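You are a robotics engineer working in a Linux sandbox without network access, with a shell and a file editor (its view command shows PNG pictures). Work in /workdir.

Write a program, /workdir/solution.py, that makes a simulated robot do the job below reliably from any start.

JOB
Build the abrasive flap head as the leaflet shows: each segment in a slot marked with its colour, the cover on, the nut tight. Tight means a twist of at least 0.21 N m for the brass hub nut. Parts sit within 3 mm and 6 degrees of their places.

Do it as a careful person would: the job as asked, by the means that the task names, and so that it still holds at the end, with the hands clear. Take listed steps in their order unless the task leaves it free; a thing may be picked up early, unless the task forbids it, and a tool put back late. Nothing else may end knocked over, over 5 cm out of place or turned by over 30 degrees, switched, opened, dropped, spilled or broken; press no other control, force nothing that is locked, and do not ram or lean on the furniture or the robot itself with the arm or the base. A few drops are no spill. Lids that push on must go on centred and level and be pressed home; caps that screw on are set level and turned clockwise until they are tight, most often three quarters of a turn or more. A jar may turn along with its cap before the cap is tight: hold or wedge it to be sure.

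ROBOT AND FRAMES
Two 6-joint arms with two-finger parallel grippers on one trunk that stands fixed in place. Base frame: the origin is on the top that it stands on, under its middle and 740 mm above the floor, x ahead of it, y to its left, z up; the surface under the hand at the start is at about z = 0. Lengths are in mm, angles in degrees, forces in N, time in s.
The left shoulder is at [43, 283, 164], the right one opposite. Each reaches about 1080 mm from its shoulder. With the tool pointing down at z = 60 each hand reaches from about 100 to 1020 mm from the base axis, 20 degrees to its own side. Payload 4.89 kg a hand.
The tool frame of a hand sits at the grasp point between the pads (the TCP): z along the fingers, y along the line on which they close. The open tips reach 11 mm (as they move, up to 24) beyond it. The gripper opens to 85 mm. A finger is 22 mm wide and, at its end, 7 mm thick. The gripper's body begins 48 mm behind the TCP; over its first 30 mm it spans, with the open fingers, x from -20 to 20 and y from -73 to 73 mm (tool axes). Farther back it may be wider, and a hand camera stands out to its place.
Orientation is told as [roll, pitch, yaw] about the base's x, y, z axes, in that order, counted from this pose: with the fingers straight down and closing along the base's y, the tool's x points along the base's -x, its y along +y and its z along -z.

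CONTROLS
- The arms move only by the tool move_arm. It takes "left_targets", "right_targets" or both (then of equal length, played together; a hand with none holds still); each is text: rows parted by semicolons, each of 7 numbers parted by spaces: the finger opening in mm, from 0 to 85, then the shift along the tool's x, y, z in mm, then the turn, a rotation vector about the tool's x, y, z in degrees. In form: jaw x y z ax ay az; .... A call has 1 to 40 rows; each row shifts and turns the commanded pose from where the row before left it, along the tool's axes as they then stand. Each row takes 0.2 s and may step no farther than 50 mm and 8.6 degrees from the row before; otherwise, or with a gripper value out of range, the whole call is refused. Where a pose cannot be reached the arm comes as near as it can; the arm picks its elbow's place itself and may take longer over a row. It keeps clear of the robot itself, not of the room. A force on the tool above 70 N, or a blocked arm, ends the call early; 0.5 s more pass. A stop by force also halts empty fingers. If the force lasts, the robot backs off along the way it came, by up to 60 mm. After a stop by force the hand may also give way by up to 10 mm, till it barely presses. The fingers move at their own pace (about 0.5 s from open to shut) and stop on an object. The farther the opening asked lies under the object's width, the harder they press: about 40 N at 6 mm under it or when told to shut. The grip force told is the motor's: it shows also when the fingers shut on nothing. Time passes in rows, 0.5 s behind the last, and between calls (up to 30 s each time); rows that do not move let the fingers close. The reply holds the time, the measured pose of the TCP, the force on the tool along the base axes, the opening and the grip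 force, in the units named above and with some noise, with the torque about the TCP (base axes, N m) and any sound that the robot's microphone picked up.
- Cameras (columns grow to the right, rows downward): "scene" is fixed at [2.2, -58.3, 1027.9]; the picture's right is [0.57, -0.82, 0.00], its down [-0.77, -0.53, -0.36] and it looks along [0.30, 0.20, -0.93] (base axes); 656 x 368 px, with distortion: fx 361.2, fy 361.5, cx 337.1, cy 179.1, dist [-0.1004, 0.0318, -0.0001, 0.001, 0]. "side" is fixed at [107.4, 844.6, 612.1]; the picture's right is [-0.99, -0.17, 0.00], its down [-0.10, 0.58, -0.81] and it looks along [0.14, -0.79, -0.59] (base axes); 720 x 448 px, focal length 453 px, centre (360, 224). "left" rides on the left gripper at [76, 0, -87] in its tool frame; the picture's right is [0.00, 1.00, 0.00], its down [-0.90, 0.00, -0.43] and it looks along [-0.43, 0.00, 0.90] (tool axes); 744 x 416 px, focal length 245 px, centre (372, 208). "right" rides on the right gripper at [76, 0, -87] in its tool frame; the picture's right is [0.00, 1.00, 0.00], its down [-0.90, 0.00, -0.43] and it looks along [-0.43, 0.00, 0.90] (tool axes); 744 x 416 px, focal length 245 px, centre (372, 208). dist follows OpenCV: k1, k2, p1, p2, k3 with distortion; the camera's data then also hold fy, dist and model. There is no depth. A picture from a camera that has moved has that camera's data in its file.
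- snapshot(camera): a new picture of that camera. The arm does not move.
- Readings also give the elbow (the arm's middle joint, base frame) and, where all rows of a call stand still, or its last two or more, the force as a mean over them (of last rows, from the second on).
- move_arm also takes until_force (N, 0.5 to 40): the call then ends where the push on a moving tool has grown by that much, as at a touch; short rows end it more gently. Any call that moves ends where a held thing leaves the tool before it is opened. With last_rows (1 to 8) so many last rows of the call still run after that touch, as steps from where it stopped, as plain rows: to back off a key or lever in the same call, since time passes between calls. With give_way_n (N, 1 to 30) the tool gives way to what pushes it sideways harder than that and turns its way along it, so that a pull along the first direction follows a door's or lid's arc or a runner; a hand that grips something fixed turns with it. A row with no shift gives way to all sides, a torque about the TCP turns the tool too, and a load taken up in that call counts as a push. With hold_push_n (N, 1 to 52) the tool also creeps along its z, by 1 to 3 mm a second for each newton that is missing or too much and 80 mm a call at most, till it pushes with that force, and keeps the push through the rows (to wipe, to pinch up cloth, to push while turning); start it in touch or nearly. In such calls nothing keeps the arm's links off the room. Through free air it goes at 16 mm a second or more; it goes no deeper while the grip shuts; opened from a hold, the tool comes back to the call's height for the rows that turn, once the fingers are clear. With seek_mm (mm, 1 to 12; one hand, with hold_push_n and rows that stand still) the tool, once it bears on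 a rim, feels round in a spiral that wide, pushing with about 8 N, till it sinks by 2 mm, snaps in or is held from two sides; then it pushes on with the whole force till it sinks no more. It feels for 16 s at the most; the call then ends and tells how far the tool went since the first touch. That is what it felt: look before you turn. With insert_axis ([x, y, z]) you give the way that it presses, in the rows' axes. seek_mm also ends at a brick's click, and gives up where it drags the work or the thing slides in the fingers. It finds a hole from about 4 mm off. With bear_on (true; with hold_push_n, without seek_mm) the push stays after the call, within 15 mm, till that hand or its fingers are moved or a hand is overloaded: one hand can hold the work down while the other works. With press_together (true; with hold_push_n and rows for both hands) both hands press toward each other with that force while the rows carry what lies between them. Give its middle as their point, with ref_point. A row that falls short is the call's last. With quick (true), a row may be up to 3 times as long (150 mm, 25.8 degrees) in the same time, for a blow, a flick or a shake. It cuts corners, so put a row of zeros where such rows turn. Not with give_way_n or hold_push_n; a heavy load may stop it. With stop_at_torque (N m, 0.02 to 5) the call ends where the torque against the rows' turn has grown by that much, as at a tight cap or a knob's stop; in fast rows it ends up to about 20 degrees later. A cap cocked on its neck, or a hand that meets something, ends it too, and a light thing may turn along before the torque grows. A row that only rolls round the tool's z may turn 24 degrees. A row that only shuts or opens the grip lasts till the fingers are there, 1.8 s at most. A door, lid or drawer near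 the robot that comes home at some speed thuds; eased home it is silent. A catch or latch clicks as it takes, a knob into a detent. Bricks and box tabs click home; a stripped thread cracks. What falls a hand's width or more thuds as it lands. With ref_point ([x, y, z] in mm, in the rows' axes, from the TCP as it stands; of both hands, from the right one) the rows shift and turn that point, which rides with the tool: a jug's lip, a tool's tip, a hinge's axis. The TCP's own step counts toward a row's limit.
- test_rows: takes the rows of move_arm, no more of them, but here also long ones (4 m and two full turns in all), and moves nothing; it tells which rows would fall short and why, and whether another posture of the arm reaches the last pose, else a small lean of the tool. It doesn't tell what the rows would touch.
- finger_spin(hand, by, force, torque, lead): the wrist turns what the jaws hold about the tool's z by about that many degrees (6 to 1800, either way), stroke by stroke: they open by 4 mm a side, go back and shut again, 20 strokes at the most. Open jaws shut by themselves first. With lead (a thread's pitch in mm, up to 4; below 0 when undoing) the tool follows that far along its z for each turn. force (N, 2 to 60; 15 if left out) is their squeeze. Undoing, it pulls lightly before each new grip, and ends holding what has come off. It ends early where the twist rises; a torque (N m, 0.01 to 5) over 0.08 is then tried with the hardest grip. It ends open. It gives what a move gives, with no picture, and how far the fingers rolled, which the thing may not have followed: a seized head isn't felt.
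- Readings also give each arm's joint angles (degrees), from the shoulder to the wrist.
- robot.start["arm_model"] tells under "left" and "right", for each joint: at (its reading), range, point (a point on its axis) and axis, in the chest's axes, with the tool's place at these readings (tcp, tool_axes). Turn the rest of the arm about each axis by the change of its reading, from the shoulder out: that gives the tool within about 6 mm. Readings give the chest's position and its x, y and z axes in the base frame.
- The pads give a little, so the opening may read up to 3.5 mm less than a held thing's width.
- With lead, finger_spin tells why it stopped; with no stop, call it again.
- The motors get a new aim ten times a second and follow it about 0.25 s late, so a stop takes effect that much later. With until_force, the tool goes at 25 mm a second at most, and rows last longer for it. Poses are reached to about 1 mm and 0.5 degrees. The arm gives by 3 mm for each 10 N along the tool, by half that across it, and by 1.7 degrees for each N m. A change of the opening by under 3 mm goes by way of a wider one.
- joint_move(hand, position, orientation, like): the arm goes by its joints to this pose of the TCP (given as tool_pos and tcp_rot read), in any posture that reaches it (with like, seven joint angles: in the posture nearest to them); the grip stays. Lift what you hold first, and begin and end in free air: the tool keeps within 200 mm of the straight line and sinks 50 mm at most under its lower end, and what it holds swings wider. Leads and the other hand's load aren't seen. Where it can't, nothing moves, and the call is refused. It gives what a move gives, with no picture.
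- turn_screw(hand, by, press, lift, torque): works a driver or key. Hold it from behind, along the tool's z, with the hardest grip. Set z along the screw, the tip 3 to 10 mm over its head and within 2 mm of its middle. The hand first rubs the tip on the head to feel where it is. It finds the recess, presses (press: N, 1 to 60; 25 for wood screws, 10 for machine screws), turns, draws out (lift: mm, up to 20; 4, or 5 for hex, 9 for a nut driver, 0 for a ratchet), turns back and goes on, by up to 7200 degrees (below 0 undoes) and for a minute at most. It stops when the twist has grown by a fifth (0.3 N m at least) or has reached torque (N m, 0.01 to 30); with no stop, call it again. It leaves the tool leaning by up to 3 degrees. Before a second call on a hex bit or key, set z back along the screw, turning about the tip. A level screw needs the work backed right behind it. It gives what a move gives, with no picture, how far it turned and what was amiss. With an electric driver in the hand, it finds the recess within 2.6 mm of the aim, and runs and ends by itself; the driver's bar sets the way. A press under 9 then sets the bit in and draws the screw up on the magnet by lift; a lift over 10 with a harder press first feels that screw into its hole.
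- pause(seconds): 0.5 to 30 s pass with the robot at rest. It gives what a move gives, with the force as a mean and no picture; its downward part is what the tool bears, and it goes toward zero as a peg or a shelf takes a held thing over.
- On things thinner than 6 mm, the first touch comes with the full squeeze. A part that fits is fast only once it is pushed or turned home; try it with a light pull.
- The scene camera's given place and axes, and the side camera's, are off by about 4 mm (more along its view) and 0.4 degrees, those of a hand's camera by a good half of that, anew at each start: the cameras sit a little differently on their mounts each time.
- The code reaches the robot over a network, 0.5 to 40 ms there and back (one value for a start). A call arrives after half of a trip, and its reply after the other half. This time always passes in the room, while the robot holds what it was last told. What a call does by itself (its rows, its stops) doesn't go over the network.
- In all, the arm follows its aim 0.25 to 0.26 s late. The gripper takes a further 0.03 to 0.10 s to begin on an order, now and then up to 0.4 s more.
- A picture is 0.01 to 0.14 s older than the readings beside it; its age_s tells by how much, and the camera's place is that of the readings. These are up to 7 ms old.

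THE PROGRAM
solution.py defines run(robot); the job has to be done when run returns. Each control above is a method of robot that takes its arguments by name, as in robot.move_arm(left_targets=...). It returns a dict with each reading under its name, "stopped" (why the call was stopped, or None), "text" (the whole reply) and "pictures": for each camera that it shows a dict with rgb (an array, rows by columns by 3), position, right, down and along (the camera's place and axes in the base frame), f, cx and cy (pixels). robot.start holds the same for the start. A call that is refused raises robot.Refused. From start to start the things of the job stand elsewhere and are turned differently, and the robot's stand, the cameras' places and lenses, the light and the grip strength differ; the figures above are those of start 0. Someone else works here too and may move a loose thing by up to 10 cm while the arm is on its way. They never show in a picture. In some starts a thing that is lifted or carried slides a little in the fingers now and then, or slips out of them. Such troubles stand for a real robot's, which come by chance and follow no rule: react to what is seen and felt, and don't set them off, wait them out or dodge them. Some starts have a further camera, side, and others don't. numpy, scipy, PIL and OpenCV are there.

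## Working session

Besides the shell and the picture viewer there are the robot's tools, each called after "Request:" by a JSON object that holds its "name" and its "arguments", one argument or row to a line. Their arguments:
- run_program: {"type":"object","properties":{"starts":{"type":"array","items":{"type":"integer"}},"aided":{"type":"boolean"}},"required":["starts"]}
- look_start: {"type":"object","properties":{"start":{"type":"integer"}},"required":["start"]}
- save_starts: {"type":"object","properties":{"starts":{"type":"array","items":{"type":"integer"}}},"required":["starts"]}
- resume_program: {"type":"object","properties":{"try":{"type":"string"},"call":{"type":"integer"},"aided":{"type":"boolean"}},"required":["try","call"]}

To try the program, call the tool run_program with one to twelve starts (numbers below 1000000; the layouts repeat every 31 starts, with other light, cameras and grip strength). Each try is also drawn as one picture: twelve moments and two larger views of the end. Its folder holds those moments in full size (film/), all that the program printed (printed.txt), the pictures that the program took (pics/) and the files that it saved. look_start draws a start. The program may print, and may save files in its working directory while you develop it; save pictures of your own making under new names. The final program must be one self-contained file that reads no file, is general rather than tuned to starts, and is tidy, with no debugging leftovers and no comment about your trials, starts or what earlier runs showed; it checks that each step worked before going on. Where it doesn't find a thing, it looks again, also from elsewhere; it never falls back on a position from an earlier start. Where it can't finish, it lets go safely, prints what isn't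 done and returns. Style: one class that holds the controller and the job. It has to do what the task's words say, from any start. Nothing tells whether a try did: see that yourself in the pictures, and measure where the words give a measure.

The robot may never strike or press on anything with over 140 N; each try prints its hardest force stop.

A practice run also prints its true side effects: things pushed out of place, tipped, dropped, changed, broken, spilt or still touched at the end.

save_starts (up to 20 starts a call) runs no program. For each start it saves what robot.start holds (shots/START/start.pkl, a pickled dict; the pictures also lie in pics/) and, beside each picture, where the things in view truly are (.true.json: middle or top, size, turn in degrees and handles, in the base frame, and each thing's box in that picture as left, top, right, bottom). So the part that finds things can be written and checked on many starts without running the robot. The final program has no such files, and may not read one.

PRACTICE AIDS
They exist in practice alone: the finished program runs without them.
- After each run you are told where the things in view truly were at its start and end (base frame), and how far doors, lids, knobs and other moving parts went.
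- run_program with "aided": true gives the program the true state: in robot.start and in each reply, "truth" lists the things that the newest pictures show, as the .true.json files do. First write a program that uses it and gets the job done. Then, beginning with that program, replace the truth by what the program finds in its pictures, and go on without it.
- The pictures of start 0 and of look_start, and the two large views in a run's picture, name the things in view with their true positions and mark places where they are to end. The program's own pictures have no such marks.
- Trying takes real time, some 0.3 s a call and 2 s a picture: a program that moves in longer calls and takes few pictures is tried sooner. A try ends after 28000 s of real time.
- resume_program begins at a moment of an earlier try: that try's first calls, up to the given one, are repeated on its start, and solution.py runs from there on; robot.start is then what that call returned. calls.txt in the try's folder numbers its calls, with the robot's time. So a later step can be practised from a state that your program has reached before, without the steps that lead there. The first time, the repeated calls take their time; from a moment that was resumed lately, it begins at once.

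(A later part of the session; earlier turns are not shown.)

```bash
cd /workdir && cat src/d_kin.py src/e_move.py src/f_see.py
```

```text
    # ------------------------------------------------------------------ the arms' geometry

    def tool(self, hand):
        """The measured pose of a hand."""
        pose = shift(*self.reading[hand + "_tool_pos"])
        pose[:3, :3] = Rotation.from_euler("xyz", self.reading[hand + "_tcp_rot"], degrees=True).as_matrix()
        return pose @ TOOL_DOWN

    def opening(self, hand):
        return self.reading[hand + "_grip_width"]

    @staticmethod
    def park_pose(hand):
        return shift(380, -290 * SIDE[hand], 520) @ TOOL_DOWN

    def posture(self, hand, poses):
        """Inverse kinematics, elbow up: the joint angles and the links as capsules, for many poses."""
        side, base = SIDE[hand], self.arms[hand].base
        x, z = poses[:, :3, 0], poses[:, :3, 2]
        wrist = poses[:, :3, 3] - TOOL_LENGTH * z
        east, north = (wrist - base).T[:2]
        pan = np.arctan2(north, east) - side * np.arcsin(np.minimum(WRIST_OFFSET / np.hypot(east, north), 1))
        out = np.column_stack([np.cos(pan), np.sin(pan), 0 * pan])
        across = side * np.cross(UP, out)
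        link = -side * unit(np.cross(across, z))
        knee = wrist - WRIST_LINK * link
        far, high = dot(knee - base, out), knee[:, 2] - base[2]
        cosine = (far ** 2 + high ** 2 - UPPER_ARM ** 2 - FOREARM ** 2) / (2 * UPPER_ARM * FOREARM)
        bend = np.arccos(np.clip(cosine, -1, 1))
        lean = np.arctan2(far, high) - np.arctan2(FOREARM * np.sin(bend), UPPER_ARM + FOREARM * np.cos(bend))
        angles = [side * pan, lean, bend, lean + bend + np.arctan2(link[:, 2], dot(link, out)),
                  np.arccos(np.clip(dot(across, z), -1, 1)),
                  side * np.arctan2(dot(np.cross(x, link), z), -dot(link, x))]
        elbow = base + UPPER_ARM * (np.sin(lean)[:, None] * out + np.cos(lean)[:, None] * UP)
        foot = base + 0 * out
        links = [(foot - 150 * UP, foot - 140 * UP, 75), (foot - 100 * UP, foot + 20 * UP, 62),
                 (base + 38 * across, base + 158 * across, 60), (base + 138 * across, elbow + 138 * across, 54),
                 (elbow + 27 * across, elbow + 147 * across, 68), (elbow + 7 * across, knee - 127 * across, 40),
                 (knee - 147 * across, knee - 7 * across, 44), (knee - 10 * link, wrist + 10 * link, 44),
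                 (wrist - 20 * z, wrist + 125 * z, 41)]
        return Record(angles=np.degrees(np.column_stack(angles)), links=links, wrist_link=link)

    @staticmethod
    def gripper_spheres(jaw):
        """The gripper and its camera as spheres (x, y, z, radius) in the tool frame; the camera's come last."""
        tip, half = tip_reach(jaw), jaw / 2
        finger = [(x, half + 3.5, tip - z, 3.5) for x in (-7.5, 0, 7.5) for z in (3.5, 11, 20, 30)]
        finger += [(x, half + y, tip - 1, 1) for x in (-10, 10) for y in (1, 6)]
        finger += [(0, half + 7, tip - z, 7) for z in (13, 24, 35)]
        finger += [(x, half + 12, tip - 50, 11) for x in (-9, 9)]
        finger += [(0, half + 20, tip - 56, 12), (0, 52 + jaw / 10, -68 - jaw / 10, 13)]
        finger += [(0, 12, -78, 21), (0, 35, -78, 21), (-42, 6, -95, 16), (-42, 6, -107, 16)]
        finger = np.array(finger, float)
        return np.vstack([finger, finger * [1, -1, 1, 1], [(55, 0, -112, 12), (81, 0, -99, 18)]])

    def robot_capsules(self, hand, pose):
        """An arm with its hand as capsules, for one pose."""
        capsules = [(a[0], b[0], radius) for a, b, radius in self.posture(hand, pose[None]).links]
        half = self.opening(hand) / 2
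        parts = [((0, -50, -75), (0, 50, -75), 23), ((-42, 0, -100), (81, 0, -100), 20)]
        parts += [((0, s * (half + 14), -50), (0, s * (half + 4), 8), 14) for s in (-1, 1)]
        return capsules + [(place(pose, a), place(pose, b), radius) for a, b, radius in parts]

    @staticmethod
    def mast_capsules():
        return [(np.array([0.0, 0, 0]), np.array([0.0, 0, 22]), 54), (np.array([10.0, 0, 60]), np.array([-190.0, 0, 860]), 18)]

    def feet(self):
        """Where the robot itself stands on the table, in the form of solids."""
        feet = [(cylinder_distance, shift(*arm.base[:2]), 75, arm.base[2]) for arm in self.arms.values()]
        return feet + [(capsule_distance, *self.mast_capsules()[0])]

    def solids(self, without=()):
        """What stands on the table, as (distance function, pose, sizes ...)."""
        found = [(box_distance, *MAST_PLATE)]
        if self.leaflet is not None:
            board = self.leaflet @ turn(y=LEAFLET_LEAN) @ shift(46, 0, LEAFLET_HEIGHT / 2)
            found.append((box_distance, board, (50, LEAFLET_WIDTH / 2 + 8, LEAFLET_HEIGHT / 2 + 8)))
        for block in self.blocks:
            found.append((box_distance, block.pose, (block.length / 2, 35, 12)))
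            found.append((box_distance, block.pose, (block.length / 2 - 8, 29, 20)))
        if self.hub is not None and "hub" not in without:
            found += [(cylinder_distance, self.hub, *size) for size in ((55, PLATE_TOP), (31, HUB_TOP), (4, STUD_TOP))]
            found += [(box_distance, self.hub @ pose, HALF_FLAP) for slot, pose in self.seated.items()
                      if slot not in without]
        for part in self.loose:
            if any(part is other for other in without):
                continue
            if part.kind == "cover":
                found += [(cylinder_distance, part.pose, 31, 5), (cylinder_distance, part.pose, 15, COVER_HEIGHT)]
            elif part.kind == "nut":
                found.append((cylinder_distance, part.pose, 18, NUT_HEIGHT))
            elif part.measured:
                found.append((box_distance, part.pose @ shift(-9), HALF_FLAP + (9, 0, 0)))
            else:
                found.append((cylinder_distance, shift(*part.pose[:2, 3]), 36, 45))
        return found

    def clearance(self, hand, poses, jaw=None, load=None, without=(), other=None):
        """For each pose, the room that the arm has to the robot (negative where it cannot reach), and to all else.

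        The other arm counts as parked, unless its pose is given.
        """
        arm, poses = self.arms[hand], np.reshape(poses, (-1, 4, 4))
        posture = self.posture(hand, poses)
        spheres = np.vstack([self.gripper_spheres(self.opening(hand) if jaw is None else jaw),
                             arm.load if load is None else load])
        points = [np.einsum("nij,kj->nki", poses[:, :3, :3], spheres[:, :3]) + poses[:, None, :3, 3]]
        radii = [spheres[:, 3]]
        for (a, b, radius), count in zip(posture.links[:1:-1], (6, 5, 5, 10, 4, 9, 4)):
            points.append(np.linspace(a, b, count, axis=1))
            radii.append(np.full(count, radius))
        wrist_end = sum(len(r) for r in radii[:4])
        points, radii = np.concatenate(points, axis=1), np.concatenate(radii)
        guarded = radii + np.where(radii < 10.5, 18, 32)  # the controller keeps this far from the robot's own links

        def room(sizes, function, *shape):
            return (function(points[:, :len(sizes)], *shape) - sizes).min(1)

        other = self.park_pose(OTHER[hand]) if other is None else other
        robot = [room(guarded, capsule_distance, *capsule) for capsule in self.robot_capsules(OTHER[hand], other)]
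        robot += [room(radii + 12, capsule_distance, *capsule) for capsule in self.mast_capsules()]
        robot += [room(guarded[:wrist_end], capsule_distance, a[:, None], b[:, None], radius)
                  for a, b, radius in posture.links[:4]]
        slack = np.minimum(posture.angles - arm.limits[:, 0], arm.limits[:, 1] - posture.angles) - (3, 3, 10, 3, 0, 3)
        slack[:, 4] = 68 - np.abs(posture.angles[:, 4] - 90)
        robot.append(3 * slack.min(1))
        things = [room(radii[:wrist_end + 10], *solid) for solid in self.solids(without)]
        things.append((points[:, :wrist_end, 2] - radii[:wrist_end] + np.where(radii[:wrist_end] < 8, 10, -6)).min(1))
        return np.min(robot, axis=0), np.min(things, axis=0)

    def lowest(self, hand, pose, jaw=None):
        """The height of the lowest point of the hand and its load."""
        spheres = np.vstack([self.gripper_spheres(self.opening(hand) if jaw is None else jaw), self.arms[hand].load])
        return float((place(pose, spheres[:, :3])[:, 2] - spheres[:, 3]).min())

    def aloft(self, hand, pose):
        """The pose, raised as far as is needed to pass over the things on the table."""
        return raised(pose, max(0.0, TRAVEL_HEIGHT - self.lowest(hand, pose, 20)))

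    def sweep(self, hand, a, b):
        """Poses on the straight line from a (left out) to b, with the wrist turning the way that its range allows."""
        rolls = self.posture(hand, np.array([a, b])).angles[:, 5]
        t = np.linspace(0, 1, 241)[:, None]
        poses = np.tile(np.eye(4), (len(t), 1, 1))
        poses[:, :3, 3] = (1 - t) * a[:3, 3] + t * b[:3, 3]
        z = poses[:, :3, 2] = unit((1 - t) * a[:3, 2] + t * b[:3, 2])
        link = self.posture(hand, poses).wrist_link
        roll = SIDE[hand] * np.radians((1 - t) * rolls[0] + t * rolls[1])
        poses[:, :3, 0] = -np.cos(roll) * link - np.sin(roll) * np.cross(z, link)
        poses[:, :3, 1] = np.cross(z, poses[:, :3, 0])
        cosines = (np.einsum("nij,nij->n", poses[1:, :3, :3], poses[:-1, :3, :3]) - 1) / 2
        rows = np.maximum(np.degrees(np.arccos(np.clip(cosines, -1, 1))) / 7, distance(a, b) / len(cosines) / 42).cumsum()
        count = max(1, int(np.ceil(rows[-1])))
        return list(poses[1 + np.searchsorted(rows, rows[-1] * np.arange(1, count) / count)]) + [b]

    def route(self, hand, goal, margin):
        """The shortest free way to the goal through a few way points, or None."""
        start, other = self.arms[hand].aim, self.arms[OTHER[hand]].aim
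        nodes = [start, goal]
        for end in (start, goal):
            upright = shift(*end[:3, 3]) @ turn(z=heading(end @ TOOL_DOWN)) @ TOOL_DOWN
            inward = shift(*100 * unit(np.array([300.0, 0.0]) - end[:2, 3]))
            nodes += [raised(end, 90), raised(end, 220), inward @ end, raised(inward @ upright, 60)]
            nodes += [shift(*np.subtract(via, end[:3, 3])) @ upright for via in ((300, 0, 180), (330, end[1, 3], 330))]
        nodes += [shift(300, y, z) @ turn(z=40 * SIDE[hand]) @ TOOL_DOWN for y in (-130, 130) for z in (180, 380)]
        rooms = np.array(self.clearance(hand, nodes, other=other))
        needed = np.array([[margin], [margin + 14.0]]) + 0 * rooms
        needed[:, :2] = np.minimum(needed[:, :2], rooms[:, :2] - 1)
        usable = (rooms >= needed).all(0)
        rolls = self.posture(hand, np.array(nodes)).angles[:, 5]
        costs = np.array([[distance(a, b) for a in nodes] for b in nodes])
        costs = (np.hypot(costs, 5 * (rolls - rolls[:, None])) + 60) * np.outer(usable, usable)
        legs = {}
        while True:
            before = dijkstra(costs, indices=0, return_predecessors=True)[1]
            if before[1] < 0:
                return None
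            chain = [1]
            while chain[0] != 0:
                chain.insert(0, before[chain[0]])
            for i, j in zip(chain, chain[1:]):
                if (i, j) not in legs:
                    leg = self.sweep(hand, nodes[i], nodes[j])
                    dense = leg + [(a + b) / 2 for a, b in zip([nodes[i]] + leg, leg)]
                    if (np.min(self.clearance(hand, dense, other=other), axis=1) < needed[:, [i, j]].min(1)).any():
                        costs[i, j] = costs[j, i] = 0
                        break
                    legs[i, j] = leg
            else:
                return [pose for step in zip(chain, chain[1:]) for pose in legs[step] + legs[step][-1:]]

    # ------------------------------------------------------------------ moving

    def rows(self, hand, path):
        """A path as the argument of move_arm or test_rows."""
        arm = self.arms[hand]
        rows = [(arm.jaw, *relative(a, b)[:3, 3], *turn_between(a, b)) for a, b in zip([arm.aim] + path, path)]
        return {hand + "_targets": "; ".join(" ".join(f"{value:.3f}" for value in row) for row in rows)}

    def follow(self, hand, path, **options):
        """Moves through the poses, one a row. Tells whether the hand got to the end."""
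        arm = self.arms[hand]
        for first in range(0, len(path), 40):
            piece = path[first:first + 40]
            self.reading = self.robot.move_arm(**self.rows(hand, piece), **options)
            if len(arm.load) and (self.opening(hand) < 2 or "left the tool" in self.reading["text"]):
                arm.aim, arm.load = self.tool(hand), NO_LOAD
                raise RuntimeError("a part has slipped out of the fingers")
            if self.reading["stopped"] or "out of reach" in self.reading["text"]:
                tool = self.tool(hand)
                line = [pose for a, b in zip([arm.aim] + piece, piece) for pose in straight(a, b, 0.25, 0.25)]
                nearest = min(line, key=lambda pose: np.abs((pose - tool) * (60, 60, 60, 1)).sum())
                arm.aim = nearest if "row's line" in self.reading["text"] else tool
                return False
            arm.aim = piece[-1]
        tool = self.tool(hand)
        if distance(tool, arm.aim) > 12 or np.linalg.norm(turn_between(tool, arm.aim)) > 4:
            arm.aim = tool
            return False
        return True

    def glide(self, hand, goal, step=25.0, **options):
        """Moves in a straight line."""
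        return self.follow(hand, straight(self.arms[hand].aim, goal, step), **options)

    def settle(self, hand, goal):
        """Moves straight to a pose in free air, and once more by what is then missing."""
        self.glide(hand, goal)
        tool = self.tool(hand)
        askew = np.linalg.norm(turn_between(tool, goal)) > 0.8
        if askew or distance(tool, goal) > 0.8:
            self.arms[hand].aim = tool if askew else shift(*(tool - goal)[:3, 3]) @ goal
            self.glide(hand, goal)

    def touches(self, hand, goal, force, step=4.0):
        """Moves gently toward the goal. Tells whether something stopped the hand on its way."""
        return not self.glide(hand, goal, step, until_force=force)

    def rest(self, hand, rows=2):
        self.follow(hand, [self.arms[hand].aim] * rows)

    def set_jaw(self, hand, jaw):
        self.arms[hand].jaw = float(np.clip(jaw, 0, 85))
        self.rest(hand)

    def rise(self, hand):
        aim = self.arms[hand].aim
        goal = self.aloft(hand, aim)
        if distance(aim, goal) > 1:
            self.glide(hand, goal)

    def travel(self, hand, goal, jaw=None):
        """Takes the hand to a pose in free air, clear of everything. Tells whether it arrived."""
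        arm = self.arms[hand]
        for margin in (0, 12, 30):
            path = self.route(hand, goal, margin)
            if path is None:
                return False
            path = [pose for a, b in zip([arm.aim] + path, path) for pose in straight(a, b, 49, 8.5)]
            if jaw is not None:
                arm.jaw = jaw
            if self.follow(hand, path + path[-1:]):
                return True
        return False

    def park(self, hand):
        if distance(self.arms[hand].aim, self.park_pose(hand)) > 5:
            self.rise(hand)
            self.travel(hand, self.park_pose(hand), None if len(self.arms[hand].load) else 85.0)

    def reach(self, hand, goal, jaw=None):
        """Parks the other arm, then takes this hand over the things on the table and down to the goal."""
        self.park(OTHER[hand])
        self.rise(hand)
        above = self.aloft(hand, goal)
        if not self.travel(hand, above, jaw):
            return False
        return distance(above, goal) < 0.1 or self.follow(hand, straight(above, goal, 20) + [goal])

    # ------------------------------------------------------------------ seeing

    def look(self, hand):
        """Takes a picture with a hand's camera and prepares it as a view."""
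        arm, tool = self.arms[hand], self.tool(hand)
        picture = self.robot.snapshot(camera=hand)["pictures"][hand]
        rgb = np.float32(picture["rgb"])
        view = Record(tool=tool, camera=tool @ arm.mount, focal=picture["f"], size=rgb.shape[:2],
                      centre=np.array([picture["cx"], picture["cy"]]) - 0.5)
        spheres = np.vstack([self.gripper_spheres(self.opening(hand))[:-2], arm.load])
        gripper = [place(tool, box(radius + 1) + centre) for *centre, radius in spheres]
        ball = np.vstack([cylinder(1, -0.42, 0.42, count=8), cylinder(0.42, -1, 1, count=8)])
        links = [np.vstack([a + (radius + 10) * ball, b + (radius + 10) * ball]) for a, b, radius in self.mast_capsules()
                 + self.robot_capsules(hand, tool)[:6] + self.robot_capsules(OTHER[hand], self.tool(OTHER[hand]))]
        view.fingers = cv2.rectangle(paint(view, gripper), (0, 0), (view.size[1] - 1, view.size[0] - 1), 1, 7)
        bodies = [np.maximum(link, (-np.inf, -np.inf, 0)) for link in links] + [place(MAST_PLATE[0], box(MAST_PLATE[1]))]
        view.hidden = paint(view, bodies + self.leaflet_bodies(), view.fingers.copy())
        if arm.gains is None:
            table = project(view, list(product(range(150, 450, 10), range(-500, 500, 10), [0])))
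            columns, rows = np.int32(table[unhidden(view, table)]).T
            arm.gains = 60 / np.median(cv2.blur(rgb, (3, 3))[rows, columns], axis=0)
        develop(view, rgb * arm.gains)
        return view

    def leaflet_bodies(self):
        if self.leaflet is None:
            return []
        board = place(turn(y=LEAFLET_LEAN), box((3, LEAFLET_WIDTH / 2 + 4, LEAFLET_HEIGHT / 2), z=LEAFLET_HEIGHT / 2))
        return [place(self.leaflet, np.vstack([board, board * (1.4, 1, 0)]))]

    def find_leaflet(self, views):
        lean, half = turn(y=LEAFLET_LEAN), LEAFLET_WIDTH / 2
        pattern = [("light", place(lean, (0, y, 16)), (-7, y, 0)) for y in np.linspace(15 - half, half - 15, 12)]
        pattern += [("light", place(lean, (0, side * (half - 7), z)), place(lean, (0, side * (half + 7), z)))
                    for side in (-1, 1) for z in (16, 60, 120)]
        pose, score = search(views, pattern, range(-42, 43, 2), 5)
        if score > 0.45:
            board = place(lean, box((0.5, half, LEAFLET_HEIGHT / 2), z=LEAFLET_HEIGHT / 2))
            self.leaflet = fit(views, pose, [("light", board)], ON_TABLE)[0]
            for view in views:
                paint(view, self.leaflet_bodies(), view.hidden)

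    def hub_looks(self):
        """The hub with what it holds."""
        looks = [("light", cylinder(54.7, PLATE_TOP, PLATE_TOP, count=72))]
        for slot in range(SLOTS):
            if slot in self.seated:
                looks.append((colour_of(slot), place(self.seated[slot], FLAP_TOP)))
            else:
                looks.append((colour_of(slot), place(slot_frame(slot), box((10, 4, 0), 43, PLATE_TOP))))
            if not self.covered:
                looks.append(("dark", place(slot_frame(slot), cylinder(3.65, HUB_TOP, HUB_TOP, SLOT_RADIUS, 10))))
        return looks

    def spot_hub(self, view):
        """Seeks the ring of colours all over a view. Gives a rough pose of the hub and how well it matches."""
        pattern = []
        for slot in range(SLOTS):
            radii, height = ((47, 63), HUB_TOP) if slot in self.seated else ((39, 48), PLATE_TOP)
            pattern += [(colour_of(slot), *place(slot_frame(slot), [(radius, 0, height), (radius, side * 13, height)]))
                        for radius, side in zip(radii, (-1, 1))]
        return search([view], pattern, range(0, 360 if self.seated else 120, 5), 3)

    def hub_bodies(self):
        if self.hub is None:
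            return []
        bodies = [cylinder(57, 0, PLATE_TOP), cylinder(33, 0, HUB_TOP + 5), cylinder(18, 0, STUD_TOP + 12 if self.covered else HUB_TOP)]
        return [place(self.hub, body) for body in bodies + [place(seat(slot), box(HALF_FLAP + 3)) for slot in self.seated]]

    def colour_on_hub(self, view, colour):
        """A mask of where a view shows the hub's marks and segments of one colour."""
        bodies = [place(slot_frame(slot), box((11, 5, 0), 43, PLATE_TOP)) for slot in self.empty_slots(colour)]
        bodies += [place(pose, box(HALF_FLAP + 1)) for slot, pose in self.seated.items() if colour_of(slot) == colour]
        return paint(view, [place(self.hub, body) for body in bodies])

    def find_blocks(self, views):
        """Notes the wooden blocks, which the fingers have to keep clear of."""
        size = np.int32((TABLE[1] - TABLE[0]) / 2)
        votes = sum(overhead(view, view.masks["wood"] - np.float32(0.45), TABLE[0], size, 2, 12, 0) for view in views)
        wood = cv2.morphologyEx(np.uint8(votes > 0), cv2.MORPH_CLOSE, np.ones((5, 5), np.uint8))
        wood = cv2.morphologyEx(wood, cv2.MORPH_OPEN, np.ones((5, 5), np.uint8))
        self.blocks = []
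        for contour in cv2.findContours(wood.T.copy(), cv2.RETR_EXTERNAL, cv2.CHAIN_APPROX_SIMPLE)[0]:
            middle, sides, angle = cv2.minAreaRect(np.float32(contour[:, 0] * 2 + TABLE[0]))
            if min(sides) > 45:
                pose = shift(*middle) @ turn(z=angle + 90 * np.argmax(sides))
                fits = [(*fit(views, pose, self.block_looks(length), ON_TABLE), length) for length in max(sides) + np.arange(-14, 5, 2)]
                good = [option for option in fits if option[1] > max(share for _, share, _ in fits) - 0.03]
                self.blocks.append(Record(pose=good[len(good) // 2][0], length=good[len(good) // 2][2]))

    @staticmethod
    def block_looks(length):
        return [("wood", box((length / 2, 35, 0), z=12))]

    def note(self, view):
        """Brings the list of loose parts up to date where a view shows the table well."""
        clutter = paint(view, self.hub_bodies())
        blind = view.hidden | clutter

        def sight(spot):
            """0 where the spot cannot be seen, else the more, the closer and the steeper the view."""
            around = project(view, np.append(spot[:2], 18) + np.vstack([ring(22, 0, 8), ring(0, 0, 1)]))
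            ray = view.camera[:3, 3] - spot
            return 0 if sample(blind, around, 1.0).any() else 1000 * unit(ray)[2] ** 3 / np.linalg.norm(ray)

        def same(part, kind, spot):
            if part.measured and kind in COLOURS:
                spot = back_project(view, project(view, spot), max(18, part.pose[2, 3]))
            return is_same(part, kind, spot)

        seen = [(kind, spot) for kind in COLOURS for spot in patches(view, kind, clutter)]
        seen += [(kind, spot) for kind in ROUND_GRIPS for spot in round_spots(masked(view, blind), kind, 0, 0.88)]
        self.loose = [part for part in self.loose if sight(part.pose[:3, 3]) < min(part.sight, 2)
                      or part.measured and any(same(part, *thing) for thing in seen)]
        for kind, spot in seen:
            if not any(same(part, kind, spot) for part in self.loose) and unit(view.camera[:3, 3] - spot)[2] > 0.6:
                self.loose.append(Record(kind=kind, pose=shift(*spot[:2]), measured=False, sight=max(sight(spot), 0.1)))
```

```bash
cd /workdir && cat src/g_find.py; 
```

```text
    # ------------------------------------------------------------------ going to look

    def survey(self):
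        """Looks the table over from high up, from further places each time."""
        for hand in SIDE:
            self.park(hand)
        views = [self.look(hand) for hand in SIDE]
        if self.leaflet is None:
            self.find_leaflet(views)
        further = [[], [(300, 540)], [(330, 40)], [(400, 400), (240, 200)]][self.searches % 4]
        for hand, (x, y) in product(SIDE, further + [(200, 110)]):
            if self.reach(hand, shift(x, -y * SIDE[hand], 380) @ turn(y=20) @ TOOL_DOWN):
                views.append(self.look(hand))
        if self.leaflet is None:
            self.find_leaflet(views)
        pose, score = max(map(self.spot_hub, views), key=lambda found: found[1])
        if score > 0.65 and (self.hub is None or distance(pose, self.hub) > 12):
            self.hub = pose
        self.find_blocks(views)
        self.loose = []
        for view in views:
            self.note(view)
        self.searches += 1

    def track_hub(self, view):
        """Measures the hub in a close view, wherever in the view it is now. Tells whether that worked."""
        pose, share = fit([view], self.hub, self.hub_looks(), ON_TABLE)
        if share < 0.6:
            anew = fit([view], self.spot_hub(view)[0], self.hub_looks(), ON_TABLE, WIDE)
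            if anew[1] > share + 0.05:
                pose, share = anew
        self.debug("hub", round(share, 2), relative(self.hub, pose)[:2, 3], heading(relative(self.hub, pose)))
        if share > 0.35:
            self.hub = shift(*pose[:2, 3]) @ turn(z=heading(pose))
        return share > 0.35

    def calibrate(self, hand):
        """Finds how the camera sits on a hand, from views of the hub with the hand turned different ways."""
        views, hub = [], None
        for yaw, x, y, z in ((-70, 35, 70, 125), (-10, -90, -40, 125), (45, 30, -70, 155), (100, -90, 50, 155), (155, 35, 0, 125)):
            options = [shift(*self.hub[:2, 3], z + higher) @ turn(z=yaw * SIDE[hand] + aside) @ shift(x * near, y * near) @ TOOL_DOWN
                       for higher in (0, 90) for near in (1, 0.4, -0.4) for aside in (0, 25, -25)]
            free = np.flatnonzero(np.min(self.clearance(hand, options, 85), axis=0) > 8)
            if len(free) and self.reach(hand, options[free[0]], 85.0):
                view = self.look(hand)
                pose, score = self.spot_hub(view)
                if score > 0.6:
                    views = views + [view] if hub is None or distance(pose, hub) < 12 else [view]
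                    self.hub = hub = pose
        if len(views) < 3:
            return False
        pose, share = fit(views, hub, self.hub_looks(), ON_TABLE, WIDE + (1.5,), camera_freedom=(3, 3, 3, 0.4, 0.4, 0.4))
        agreed = all(distance(pose, fit([view], pose, self.hub_looks(), ON_TABLE, WIDE)[0]) < 0.7 for view in views)
        self.debug("calibrate", hand, len(views), share, agreed)
        if share > 0.6 and agreed:
            self.hub, self.arms[hand].mount = pose, relative(views[0].tool, views[0].camera)
        return share > 0.6 and agreed

    def effort(self, hand, pose, room):
        """What speaks against using a hand in a pose with so much room round it."""
        again = sum(distance(pose, other) < 25 and np.linalg.norm(turn_between(pose, other)) < 25 for other in self.failed)
        idle = distance(self.arms[hand].aim, self.park_pose(hand)) < 5
        return 40 / (room + 2) + 30 * again + 2 * idle + np.linalg.norm(pose[:3, 3] - self.arms[hand].base) / 100

    def views_of(self, spot, thing, hands=tuple(SIDE)):
        """Two close views of a spot, taken side by side; none if no hand gets there."""
        leans = list(product(range(0, 360, 30), (0, 18, -18, 36)))
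        ignored = [thing, *self.seated] + [part for part in self.loose if np.hypot(*(part.pose[:2, 3] - spot[:2])) < 45]
        options = []
        for hand, height in product(hands, (100, 170, 260)):
            pairs, rooms = [], []
            for side in (-1, 1):
                offset = shift(20, side * (35 + height / 4), height) @ TOOL_DOWN
                sight_line = np.linspace(self.arms[hand].mount[:3, 3], np.linalg.inv(offset)[:3, 3], 12)[2:-1]
                pairs.append([shift(*spot) @ turn(z=yaw) @ turn(y=lean) @ offset for yaw, lean in leans])
                rooms += self.clearance(hand, pairs[-1], 85, np.insert(sight_line, 3, 4, axis=1), ignored)
            for pair, room, (yaw, lean) in zip(zip(*pairs), np.min(rooms, axis=0), leans):
                if room > 4:
                    swing = np.linalg.norm(turn_between(self.arms[hand].aim, pair[0]))
                    options.append((self.effort(hand, pair[0], room / 3) + height / 12 + abs(lean) / 9 + swing / 90, hand, pair))
        for _, hand, pair in sorted(options, key=lambda option: option[0])[:3]:
            self.failed.append(pair[0])
            views = [self.look(hand) for pose in pair if self.reach(hand, pose, 85.0)]
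            if len(views) == 2:
                return views
        return []

    def measure(self, part, views):
        """Finds the exact pose of a part in two views. Tells whether that worked."""
        if part.kind in COLOURS:
            spots = [min(patches(view, part.kind, self.colour_on_hub(view, part.kind)), default=part.pose[:3, 3],
                         key=lambda spot: np.linalg.norm(spot - part.pose[:3, 3])) for view in views]
            others = [np.maximum.reduce([view.masks[colour] for colour in COLOURS if colour != part.kind]) for view in views]
            others = [cv2.dilate(cv2.erode(mask, None), None, iterations=3) for mask in others]
            views = [masked(view, view.hidden | mask) for view, mask in zip(views, others)]
            pose, quality = find_segment(views, part.kind, spots, self.solids((part,)) + self.feet())
        else:
            trials = [fit(views, shift(*part.pose[:2, 3], height), LOOKS[part.kind], FREE, WIDE) for height in {0, 10, 20, round(part.pose[2, 3])}]
            pose, quality = max(trials, key=lambda trial: trial[1])
            if pose[2, 3] < 2:
                pose, quality = fit(views, shift(*pose[:2, 3]), LOOKS[part.kind], ON_TABLE)
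            quality += 0.15
        part.measured = quality > 0.78 and np.hypot(*(pose - part.pose)[:2, 3]) < 35
        self.debug("measure", part.kind, round(quality, 2), part.measured, pose[:3, 3], round(heading(pose)), round(tilt(pose[:3, 2])))
        if part.measured:
            part.pose = pose
            self.loose = [other for other in self.loose if other is part or not is_same(other, part.kind, pose[:3, 3])]
        return part.measured

    def locate(self, kind):
        """Seeks a loose part of this kind, and measures it and what is near it. None if this look finds none."""
        if not any(part.kind == kind for part in self.loose):
            self.survey()

        def remoteness(part):
            return (min(distance(part.pose, arm.aim) for arm in self.arms.values())
                    + 300 * sum(np.hypot(*(part.pose - pose)[:2, 3]) < 110 for pose in self.failed))

        guess = min((part for part in self.loose if part.kind == kind), key=remoteness, default=None)
        return guess and self.examine(guess)

    def examine(self, guess):
        """Measures the parts round one that has been glimpsed. Gives the nearest of its kind, or None."""
        views = self.views_of(np.maximum(guess.pose[:3, 3], (-np.inf, -np.inf, 18)), "hub" if distance(guess.pose, self.hub) < 70 else guess)
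        for view in views:
            self.note(view)
        near = sorted(self.loose, key=lambda part: distance(part.pose, guess.pose)) if views else []
        near = [part for part in near if distance(part.pose, guess.pose) < 110
                and any(part is other for other in self.loose) and self.measure(part, views)]
        for block in self.blocks if near else ():
            if box_distance(guess.pose[:3, 3], block.pose, (block.length / 2, 35, 20)) < 90:
                block.pose = fit(views, block.pose, self.block_looks(block.length), ON_TABLE / 5, WIDE)[0]
        return next((part for part in near if part.kind == guess.kind), None)

    def read_way_up(self, part):
        """Looks closely at the bead of a lying segment and turns its pose to match. Tells whether that is now known."""
        above = part.pose @ turn(x=-90 * np.sign(part.pose[2, 1])) @ shift(BEAD_X)
        evidence = 0.0
        for facing, lean, eye in ((0, -25, (-20, 80)), (180, -10, (-8, 108)), (0, -10, (-19, 108)), (0, -35, (-30, 68)),
                                  (180, -20, (-28, 88)), (0, 0, (-5, 125)), (180, 0, (0, 125))):
            for hand in sorted(SIDE, key=lambda hand: distance(self.arms[hand].aim, part.pose)):
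                pose = above @ turn(z=facing) @ shift(eye[0] - facing / 12, 0, eye[1]) @ turn(y=lean) @ TOOL_DOWN
                pose = pose @ shift(*-self.arms[hand].mount[:3, 3])
                room = np.min(self.clearance(hand, [raised(pose, height) for height in (0, 30, 60, 90)], 85))
                if room > 3 and self.lowest(hand, pose, 85) > 3 and self.reach(hand, pose, 85.0):
                    view = self.look(hand)
                    seen, share = fit([view], part.pose, LOOKS[part.kind], (2, 1, 2, 1, 2, 1), WIDE)
                    evidence += chamfer_evidence(view, seen) * (share > 0.7)
                    self.debug("chamfer", facing, lean, share, evidence)
                    break
            if abs(evidence) > 2.2:
                break
        if evidence < 0:
            part.pose = part.pose @ turn(x=180)
        return abs(evidence) > 1.0

    def inspect_hub(self, hands=tuple(SIDE)):
        """Measures the hub and the segments in it; looks all over if it is gone."""
        for _ in range(4):
            views = self.views_of((*self.hub[:2, 3], 55), "hub", hands)
            if views and self.track_hub(views[0]):
                before = self.hub
                if self.track_hub(views[1]) and distance(before, self.hub) < 1.5:
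                    self.hub = fit(views, self.hub, self.hub_looks(), ON_TABLE)[0]
                    self.failed.pop()
                    self.read_slots(views)
                    self.read_stud(views)
                    self.read_strays(views)
                    return
            else:
                self.survey()
        raise RuntimeError("the hub cannot be seen")

    def read_slots(self, views):
        """Notes how the segments sit in those slots that the views show."""
        for slot in range(SLOTS):
            colour, home = colour_of(slot), self.hub @ seat(slot)
            if not all(unhidden(view, project(view, place(home, box((8, 4, 0), z=HALF_FLAP[2])))).all() for view in views):
                continue
            pose = max((raised(home, height) for height in range(0, 36, 5)), key=lambda option: overlap(views, colour, option))
            pose, share = fit(views, pose, [(colour, FLAP_TOP)], (2, 3, 5, 0.5, 0.5, 5), WIDE)
            self.debug("slot", slot, round(share, 2), round(overlap(views, colour, pose), 2), relative(home, pose)[:3, 3], turn_between(home, pose)[2])
            if share > 0.5 and overlap(views, colour, pose) > 0.6:
                self.seated[slot] = relative(self.hub, pose)
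            elif overlap(views, colour, home) < 0.4:
                self.seated.pop(slot, None)

    def read_stud(self, views):
        """Notes how high the nut sits on the stud, or else whether the cover is on and hides the beads."""
        if self.covered:
            trials = [fit(views, raised(self.hub, NUT_SEAT + above), LOOKS["nut"], (1, 1, 5, 1, 1, 1)) for above in (0, 4, 8)]
            pose, share = max(trials, key=lambda trial: trial[1])
            self.debug("nut", share, relative(self.hub, pose)[:3, 3], tilt(pose[:3, 2]))
            self.nut_height = pose[2, 3] if share > 0.55 else None
        if self.nut_height is None and len(self.seated) == SLOTS:
            home, circle = raised(self.hub, HUB_TOP), place(self.hub, ring(SLOT_RADIUS, HUB_TOP, 2 * SLOTS))
            shades = np.array([sample(view.layers["ratio"], project(view, circle)) for view in views])
            beads_show = np.percentile(shades[:, 1::2] - shades[:, ::2], 75) > 16
            self.covered = not beads_show and distance(fit(views, home, LOOKS["cover"], FREE)[0], home) < 4
            self.debug("cover", beads_show, self.covered)

    def read_strays(self, views):
        """Notes parts that have fallen onto the hub or against it."""
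        spots = [(colour, spot) for colour in COLOURS if self.empty_slots(colour)
                 for spot in patches(views[0], colour, self.colour_on_hub(views[0], colour))]
        if len(self.seated) == SLOTS and self.nut_height is None:
            kind = "nut" if self.covered else "cover"
            spots += [(kind, spot) for spot in round_spots(views[0], kind, HUB_TOP, 0.5)]
        for kind, spot in spots:
            part = Record(kind=kind, pose=shift(*spot), sight=1)
            if np.hypot(*(part.pose - self.hub)[:2, 3]) < 100 and self.measure(part, views):
                self.debug("stray", kind)
                self.loose.append(part)
```

```bash
cd /workdir && cat src/h_hold.py; 
```

```text
    # ------------------------------------------------------------------ taking and putting

    @staticmethod
    def grasps(part, by_faces):
        """The ways to take a part. by_faces allows only those by which a segment can be put into a slot."""
        if part.kind in COLOURS:
            ways, floor, lifts = [(shift(), 12.4, 0)], 1.5, (0, 7)
            if not by_faces:
                ways += [(shift(-9.2, 0, aside) @ turn(z=90), 50.0, abs(aside)) for aside in (0, -12, 12)]
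                ways += [(shift(aside) @ turn(x=90), 39.0, abs(aside)) for aside in (0, -18, 10)]
        else:
            middle, width, floor = ROUND_GRIPS[part.kind]
            ways, lifts = [(turn(z=yaw) @ shift(z=middle), width, 0) for yaw in range(0, 180, 15)], (0,)
            floor += part.pose[2, 3]
        for (frame, width, aside), lean, facing, lift in product(ways, range(0, 360, 15), (0, 180), lifts):
            pose = part.pose @ frame @ turn(y=lean) @ shift(z=tip_reach(width) - 8) @ turn(z=facing) @ TOOL_DOWN
            slant = tilt(-pose[:3, 2])
            if slant < 62:
                upward = unit(pose[2, :3] * (1, 0, 1))
                tips = place(pose, box((11, width / 2 + 12, 0), z=tip_reach(width)))
                lift = max(lift, (floor - tips[:, 2].min()) / (pose[2, :3] @ upward))
                if lift < np.abs(upward) @ (11, 0, 8) - 0.5:
                    cost = slant / 4 + (slant / 20) ** 2 + lift / 3 + aside
                    cost += facing / 20 if part.kind in COLOURS and by_faces else 8 * max(0, -pose[2, 0])
                    yield Record(pose=pose @ shift(*lift * upward), width=width, cost=cost)

    def best_target(self, hand, grip, width, targets, without=(), spare=2.0):
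        """The easiest of the targets, each a cost and a pose, for a part with this pose in the hand; or None."""
        tips = box((11, width / 2 + 7, 0), z=tip_reach(width))
        tools = [(pose @ np.linalg.inv(grip), cost, pose) for cost, pose in targets]
        tools = [entry for entry in tools if tilt(-entry[0][:3, 2]) < 62 and place(entry[0], tips)[:, 2].min() > 2 * spare - 3.5]
        if not tools:
            return None
        poses = [raised(tool, height) for tool, *_ in tools for height in (0, 45, 90)]
        rooms = np.min(self.clearance(hand, poses, width + 14, NO_LOAD, without), axis=0).reshape(-1, 3).min(1)
        return min(((cost + self.effort(hand, tool, room) + (tilt(-tool[:3, 2]) / 15) ** 2, pose)
                    for (tool, cost, pose), room in zip(tools, rooms) if room > spare), key=lambda option: option[0], default=None)

    def plan(self, part, targets, by_faces=False, slant=62):
        """The best hand and grasp to take a part to one of the targets, or None."""
        grasps = [grasp for grasp in self.grasps(part, by_faces) if tilt(-relative(part.pose, grasp.pose)[:3, 2]) < slant or not by_faces]
        options = []
        for hand, width, spare in product(SIDE, {grasp.width for grasp in grasps}, (18, 8)):
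            group = [grasp for grasp in grasps if grasp.width == width]
            poses = [grasp.pose @ shift(z=back / grasp.pose[2, 2]) for grasp in group for back in (0, 12, 25, 45, 70, 95)]
            rooms = np.min(self.clearance(hand, poses, width + spare, NO_LOAD, (part,)), axis=0).reshape(len(group), -1).min(1)
            options += [Record(hand=hand, pose=grasp.pose, width=width, jaw=width + spare,
                               cost=grasp.cost + self.effort(hand, grasp.pose, room) + 40 / spare)
                        for grasp, room in zip(group, rooms) if room > 0.5]
        best, least = None, np.inf
        for option in sorted(options, key=lambda option: option.cost):
            if option.cost + min((cost for cost, *_ in targets), default=0) + 3 > least:
                break
            target = self.best_target(option.hand, relative(option.pose, part.pose), option.width, targets, (part,))
            if target and option.cost + target[0] < least:
                best, least = option, option.cost + target[0]
        return best

    def free_places(self, kind, way_up_known=True, without=()):
        """Targets on the open table for a part: upright where that is possible, else lying."""
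        spots = np.array(list(product(range(220, 440, 15), range(-400, 401, 15), [10])), float)
        room = np.min([function(spots, *shape) for function, *shape in self.solids(without)], axis=0)
        costs = 400 / np.clip(room - 30, 1, 80) + np.linalg.norm(spots - (340, 0, 0), axis=1) / 100
        targets = []
        for _ in range(3):
            spot = spots[costs.argmin()]
            targets += [(costs.min(), shift(*spot[:2]) @ turn(z=yaw)) for yaw in range(0, 360, 30)]
            costs[np.linalg.norm(spots - spot, axis=1) < 120] = np.inf
        if kind not in COLOURS:
            return targets
        righting = [pose @ turn(x=45) @ shift(z=30) @ turn(z=90) @ TOOL_DOWN for _, pose in targets]
        rooms = np.max([np.min(self.clearance(hand, righting, 68, NO_LOAD, without), axis=0) for hand in SIDE], axis=0)
        lying = [(cost + 60 + 40 * (room < 8), pose @ shift(z=HALF_FLAP[1]) @ turn(x=90) @ turn(z=flip))
                 for (cost, pose), room in zip(targets, rooms) for flip in (0, 180)]
        return lying + [(cost, raised(pose, HALF_FLAP[2])) for cost, pose in targets if way_up_known]

    def hub_places(self, kind, without=()):
        """The targets for a part on the hub."""
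        if kind in COLOURS:
            places = [(0, self.hub @ seat(slot)) for slot in self.empty_slots(kind)]
            return [target for target in places
                    if all(function(place(target[1], FLAP), *shape).min() > 1 for function, *shape in self.solids(("hub", *without)))]
        height = HUB_TOP if kind == "cover" else NUT_SEAT
        return [(0, self.hub @ turn(z=yaw) @ shift(z=height)) for yaw in range(0, 360, 15)]

    def empty_slots(self, colour):
        return [slot for slot in range(SLOTS) if colour_of(slot) == colour and slot not in self.seated]

    def holds(self, hand, width):
        return width - 4.5 < self.opening(hand) < width + 2

    def let_go(self, hand, spare=6.5):
        self.arms[hand].load = NO_LOAD
        self.set_jaw(hand, self.opening(hand) + spare)

    def close_on(self, hand, goal, width):
        """Feels its way forward to a grasp and shuts the fingers. Backs off and tells so unless they hold the width."""
        jaw = self.arms[hand].jaw
        self.settle(hand, goal @ shift(z=-36))
        if self.touches(hand, goal, 4):
            self.debug("touched", relative(goal, self.tool(hand))[:3, 3])
            self.glide(hand, self.arms[hand].aim @ shift(z=-1.5))
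        if distance(self.tool(hand), goal) < 4.5:
            self.set_jaw(hand, 0)
            self.debug("closed", self.opening(hand), self.reading[hand + "_gripper_force"], self.reading[hand + "_ft_force"], relative(goal, self.tool(hand))[:3, 3])
            if self.holds(hand, width):
                return True
            self.set_jaw(hand, jaw)
        self.glide(hand, goal @ shift(z=-45))
        return False

    def pick(self, part, grasp):
        """Takes a part and lifts it. Gives what the hand holds and how, or None if it has not got it."""
        hand, grip = grasp.hand, relative(grasp.pose, part.pose)
        back = max(45.0, (TRAVEL_HEIGHT - self.lowest(hand, grasp.pose, 20)) / -grasp.pose[2, 2])
        self.failed.append(grasp.pose)
        self.debug("pick", hand, part.kind, grasp.width, grasp.jaw, grasp.cost, grasp.pose[:3, 3], "slant", tilt(-grasp.pose[:3, 2]), grip[:3, 0])
        if not self.reach(hand, grasp.pose @ shift(z=-back), grasp.jaw) or self.touches(hand, grasp.pose @ shift(z=-42), 4):
            return None
        self.rest(hand, 1)
        view = self.look(hand)
        pose, share = fit([masked(view, view.fingers)], part.pose, LOOKS[part.kind], sliding(part.pose) / 8, WIDE)
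        self.debug("pre", share, relative(part.pose, pose)[:3, 3])
        if share < 0.5 or distance(pose, part.pose) > 4:
            return None
        goal = pose @ np.linalg.inv(grip) if part.kind in COLOURS else shift(*(pose - part.pose)[:3, 3]) @ grasp.pose
        if not self.close_on(hand, goal, grasp.width):
            return None
        grip = shift(*relative(self.tool(hand), goal)[:3, 3] * (1, 0, 1)) @ turn(y=turn_between(self.tool(hand), goal)[1]) @ grip
        spheres = LOAD_SPHERES[part.kind]
        self.arms[hand].load = np.column_stack([place(grip, spheres[:, :3]), spheres[:, 3]])
        self.loose = [other for other in self.loose if other is not part]
        self.glide(hand, raised(self.arms[hand].aim, 15), 5)
        self.glide(hand, self.arms[hand].aim @ shift(z=15 - back), 15)
        return Record(hand=hand, kind=part.kind, width=grasp.width, grip=grip, origin=part.pose)

    def has_slid(self, held, view):
        """Whether a view shows the held part's outline clearly lower in the fingers than where it was gripped."""
        half = self.opening(held.hand) / 2
        fingers = paint(view, [place(view.tool @ shift(y=side * (half + 11)), box((12, 12, 45), z=-20)) for side in (-1, 1)])

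        def sharpness(depth):
            pose, total = raised(view.tool @ held.grip, -depth), 0.0
            for layer, body in LOOKS[held.kind]:
                points, normals, weights = outline(view, [place(pose, body)], layer not in COLOURS)
                pixels = project(view, points)
                inside, outside = (sample(view.layers[layer], pixels + side * normals) for side in (-1.5, 1.5))
                weights = weights * (sample(fingers, pixels) == 0) * normals[:, 1] ** 2
                total += weights @ np.tanh((inside - outside) / 10) / (weights.sum() + 1)
            return total

        self.debug("grip", max(map(sharpness, np.arange(3, 20, 0.5))), max(map(sharpness, np.arange(-2, 3, 0.5))), tag=("grip", dict(vars(held))))
        return max(map(sharpness, np.arange(3, 20, 0.5))) > max(map(sharpness, np.arange(-2, 3, 0.5))) + 0.2

    def put_down(self, held, way_up_known=True):
        """Sets the held part on the open table."""
        hand = held.hand
        for _ in range(3):
            targets = self.free_places(held.kind, way_up_known) + [(200, held.origin)]
            target = self.best_target(hand, held.grip, held.width, targets, spare=0)
            if target is None:
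                break
            goal = target[1] @ np.linalg.inv(held.grip)
            self.failed.append(goal)
            self.debug("put down", target[0], target[1][:3, 3], tilt(target[1][:3, 2]))
            if self.reach(hand, raised(goal, 30)):
                self.touches(hand, raised(goal, -6), 3, 2)
                self.debug("down", self.tool(hand)[2, 3] - goal[2, 3])
                self.let_go(hand, 14)
                self.rise(hand)
                self.loose.append(Record(kind=held.kind, pose=target[1], measured=False, sight=1))
                return
        raise RuntimeError("there is no room to set a part down")

    def bring_over_hub(self, held):
        """Takes the held part over its place on the hub. Gives that place, as measured from there.

        Gives None if the place cannot be seen or reached, or if the part has slid in the fingers.
        """
        hand = held.hand
        for _ in range(4):
            target = self.best_target(hand, held.grip, held.width, self.hub_places(held.kind), spare=0)
            if target is None:
                return None
            before, place_on_hub = self.hub, relative(self.hub, target[1])
            hover = raised(self.aloft(hand, target[1] @ np.linalg.inv(held.grip)), 8)
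            if held.kind not in COLOURS:
                hover = hover @ shift(-55, 0, -15)
            for height in (0, 200):
                if not self.reach(hand, raised(hover, height)):
                    return None
                view = self.look(hand)
                if self.track_hub(view):
                    break
            else:
                return None
            if height == 0 and distance(before, self.hub) < 5 and abs(heading(relative(before, self.hub))) < 5:
                return None if self.has_slid(held, view) else self.hub @ place_on_hub
        return None

    def lower(self, held, place_on_hub, rim, enough):
        """Lowers the held part onto its place, feeling round for the way in. Tells whether it went in.

        Off the way in, it stops at the height of the rim above its place; it is in once it is lower than enough.
        """
        hand, goal = held.hand, place_on_hub @ np.linalg.inv(held.grip)
        self.settle(hand, self.aloft(hand, goal))
        if self.touches(hand, raised(goal, rim + 4), 4):
            self.glide(hand, raised(self.arms[hand].aim, 3))
        clear = self.arms[hand].aim[2, 3] - goal[2, 3]
        self.settle(hand, raised(goal, clear))
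        offsets, best, lowest = list(1.2 * np.array(list(product(range(-3, 4), range(-2, 3), [0])))), np.zeros(3), np.inf
        for _ in range(13):
            offset = offsets.pop(np.argmin(np.linalg.norm((offsets - 0.9 * best) * (1, 1.3, 1), axis=1)))
            aim = shift(*place(turn(z=heading(goal)), offset)) @ goal
            if offset.any():
                self.glide(hand, raised(aim, clear))
            if not self.touches(hand, raised(aim, rim - 6), 5, 1.5):
                self.touches(hand, raised(aim, -8), 8, 3)
            height = self.tool(hand)[2, 3] - goal[2, 3]
            self.debug("lower", offset, height, self.reading[hand + "_ft_force"], (self.tool(hand) - goal)[:2, 3])
            if height < enough:
                return True
            if height < lowest - 0.4:
                best, lowest = offset, height
            self.glide(hand, raised(aim, clear), 8)
        return False
```

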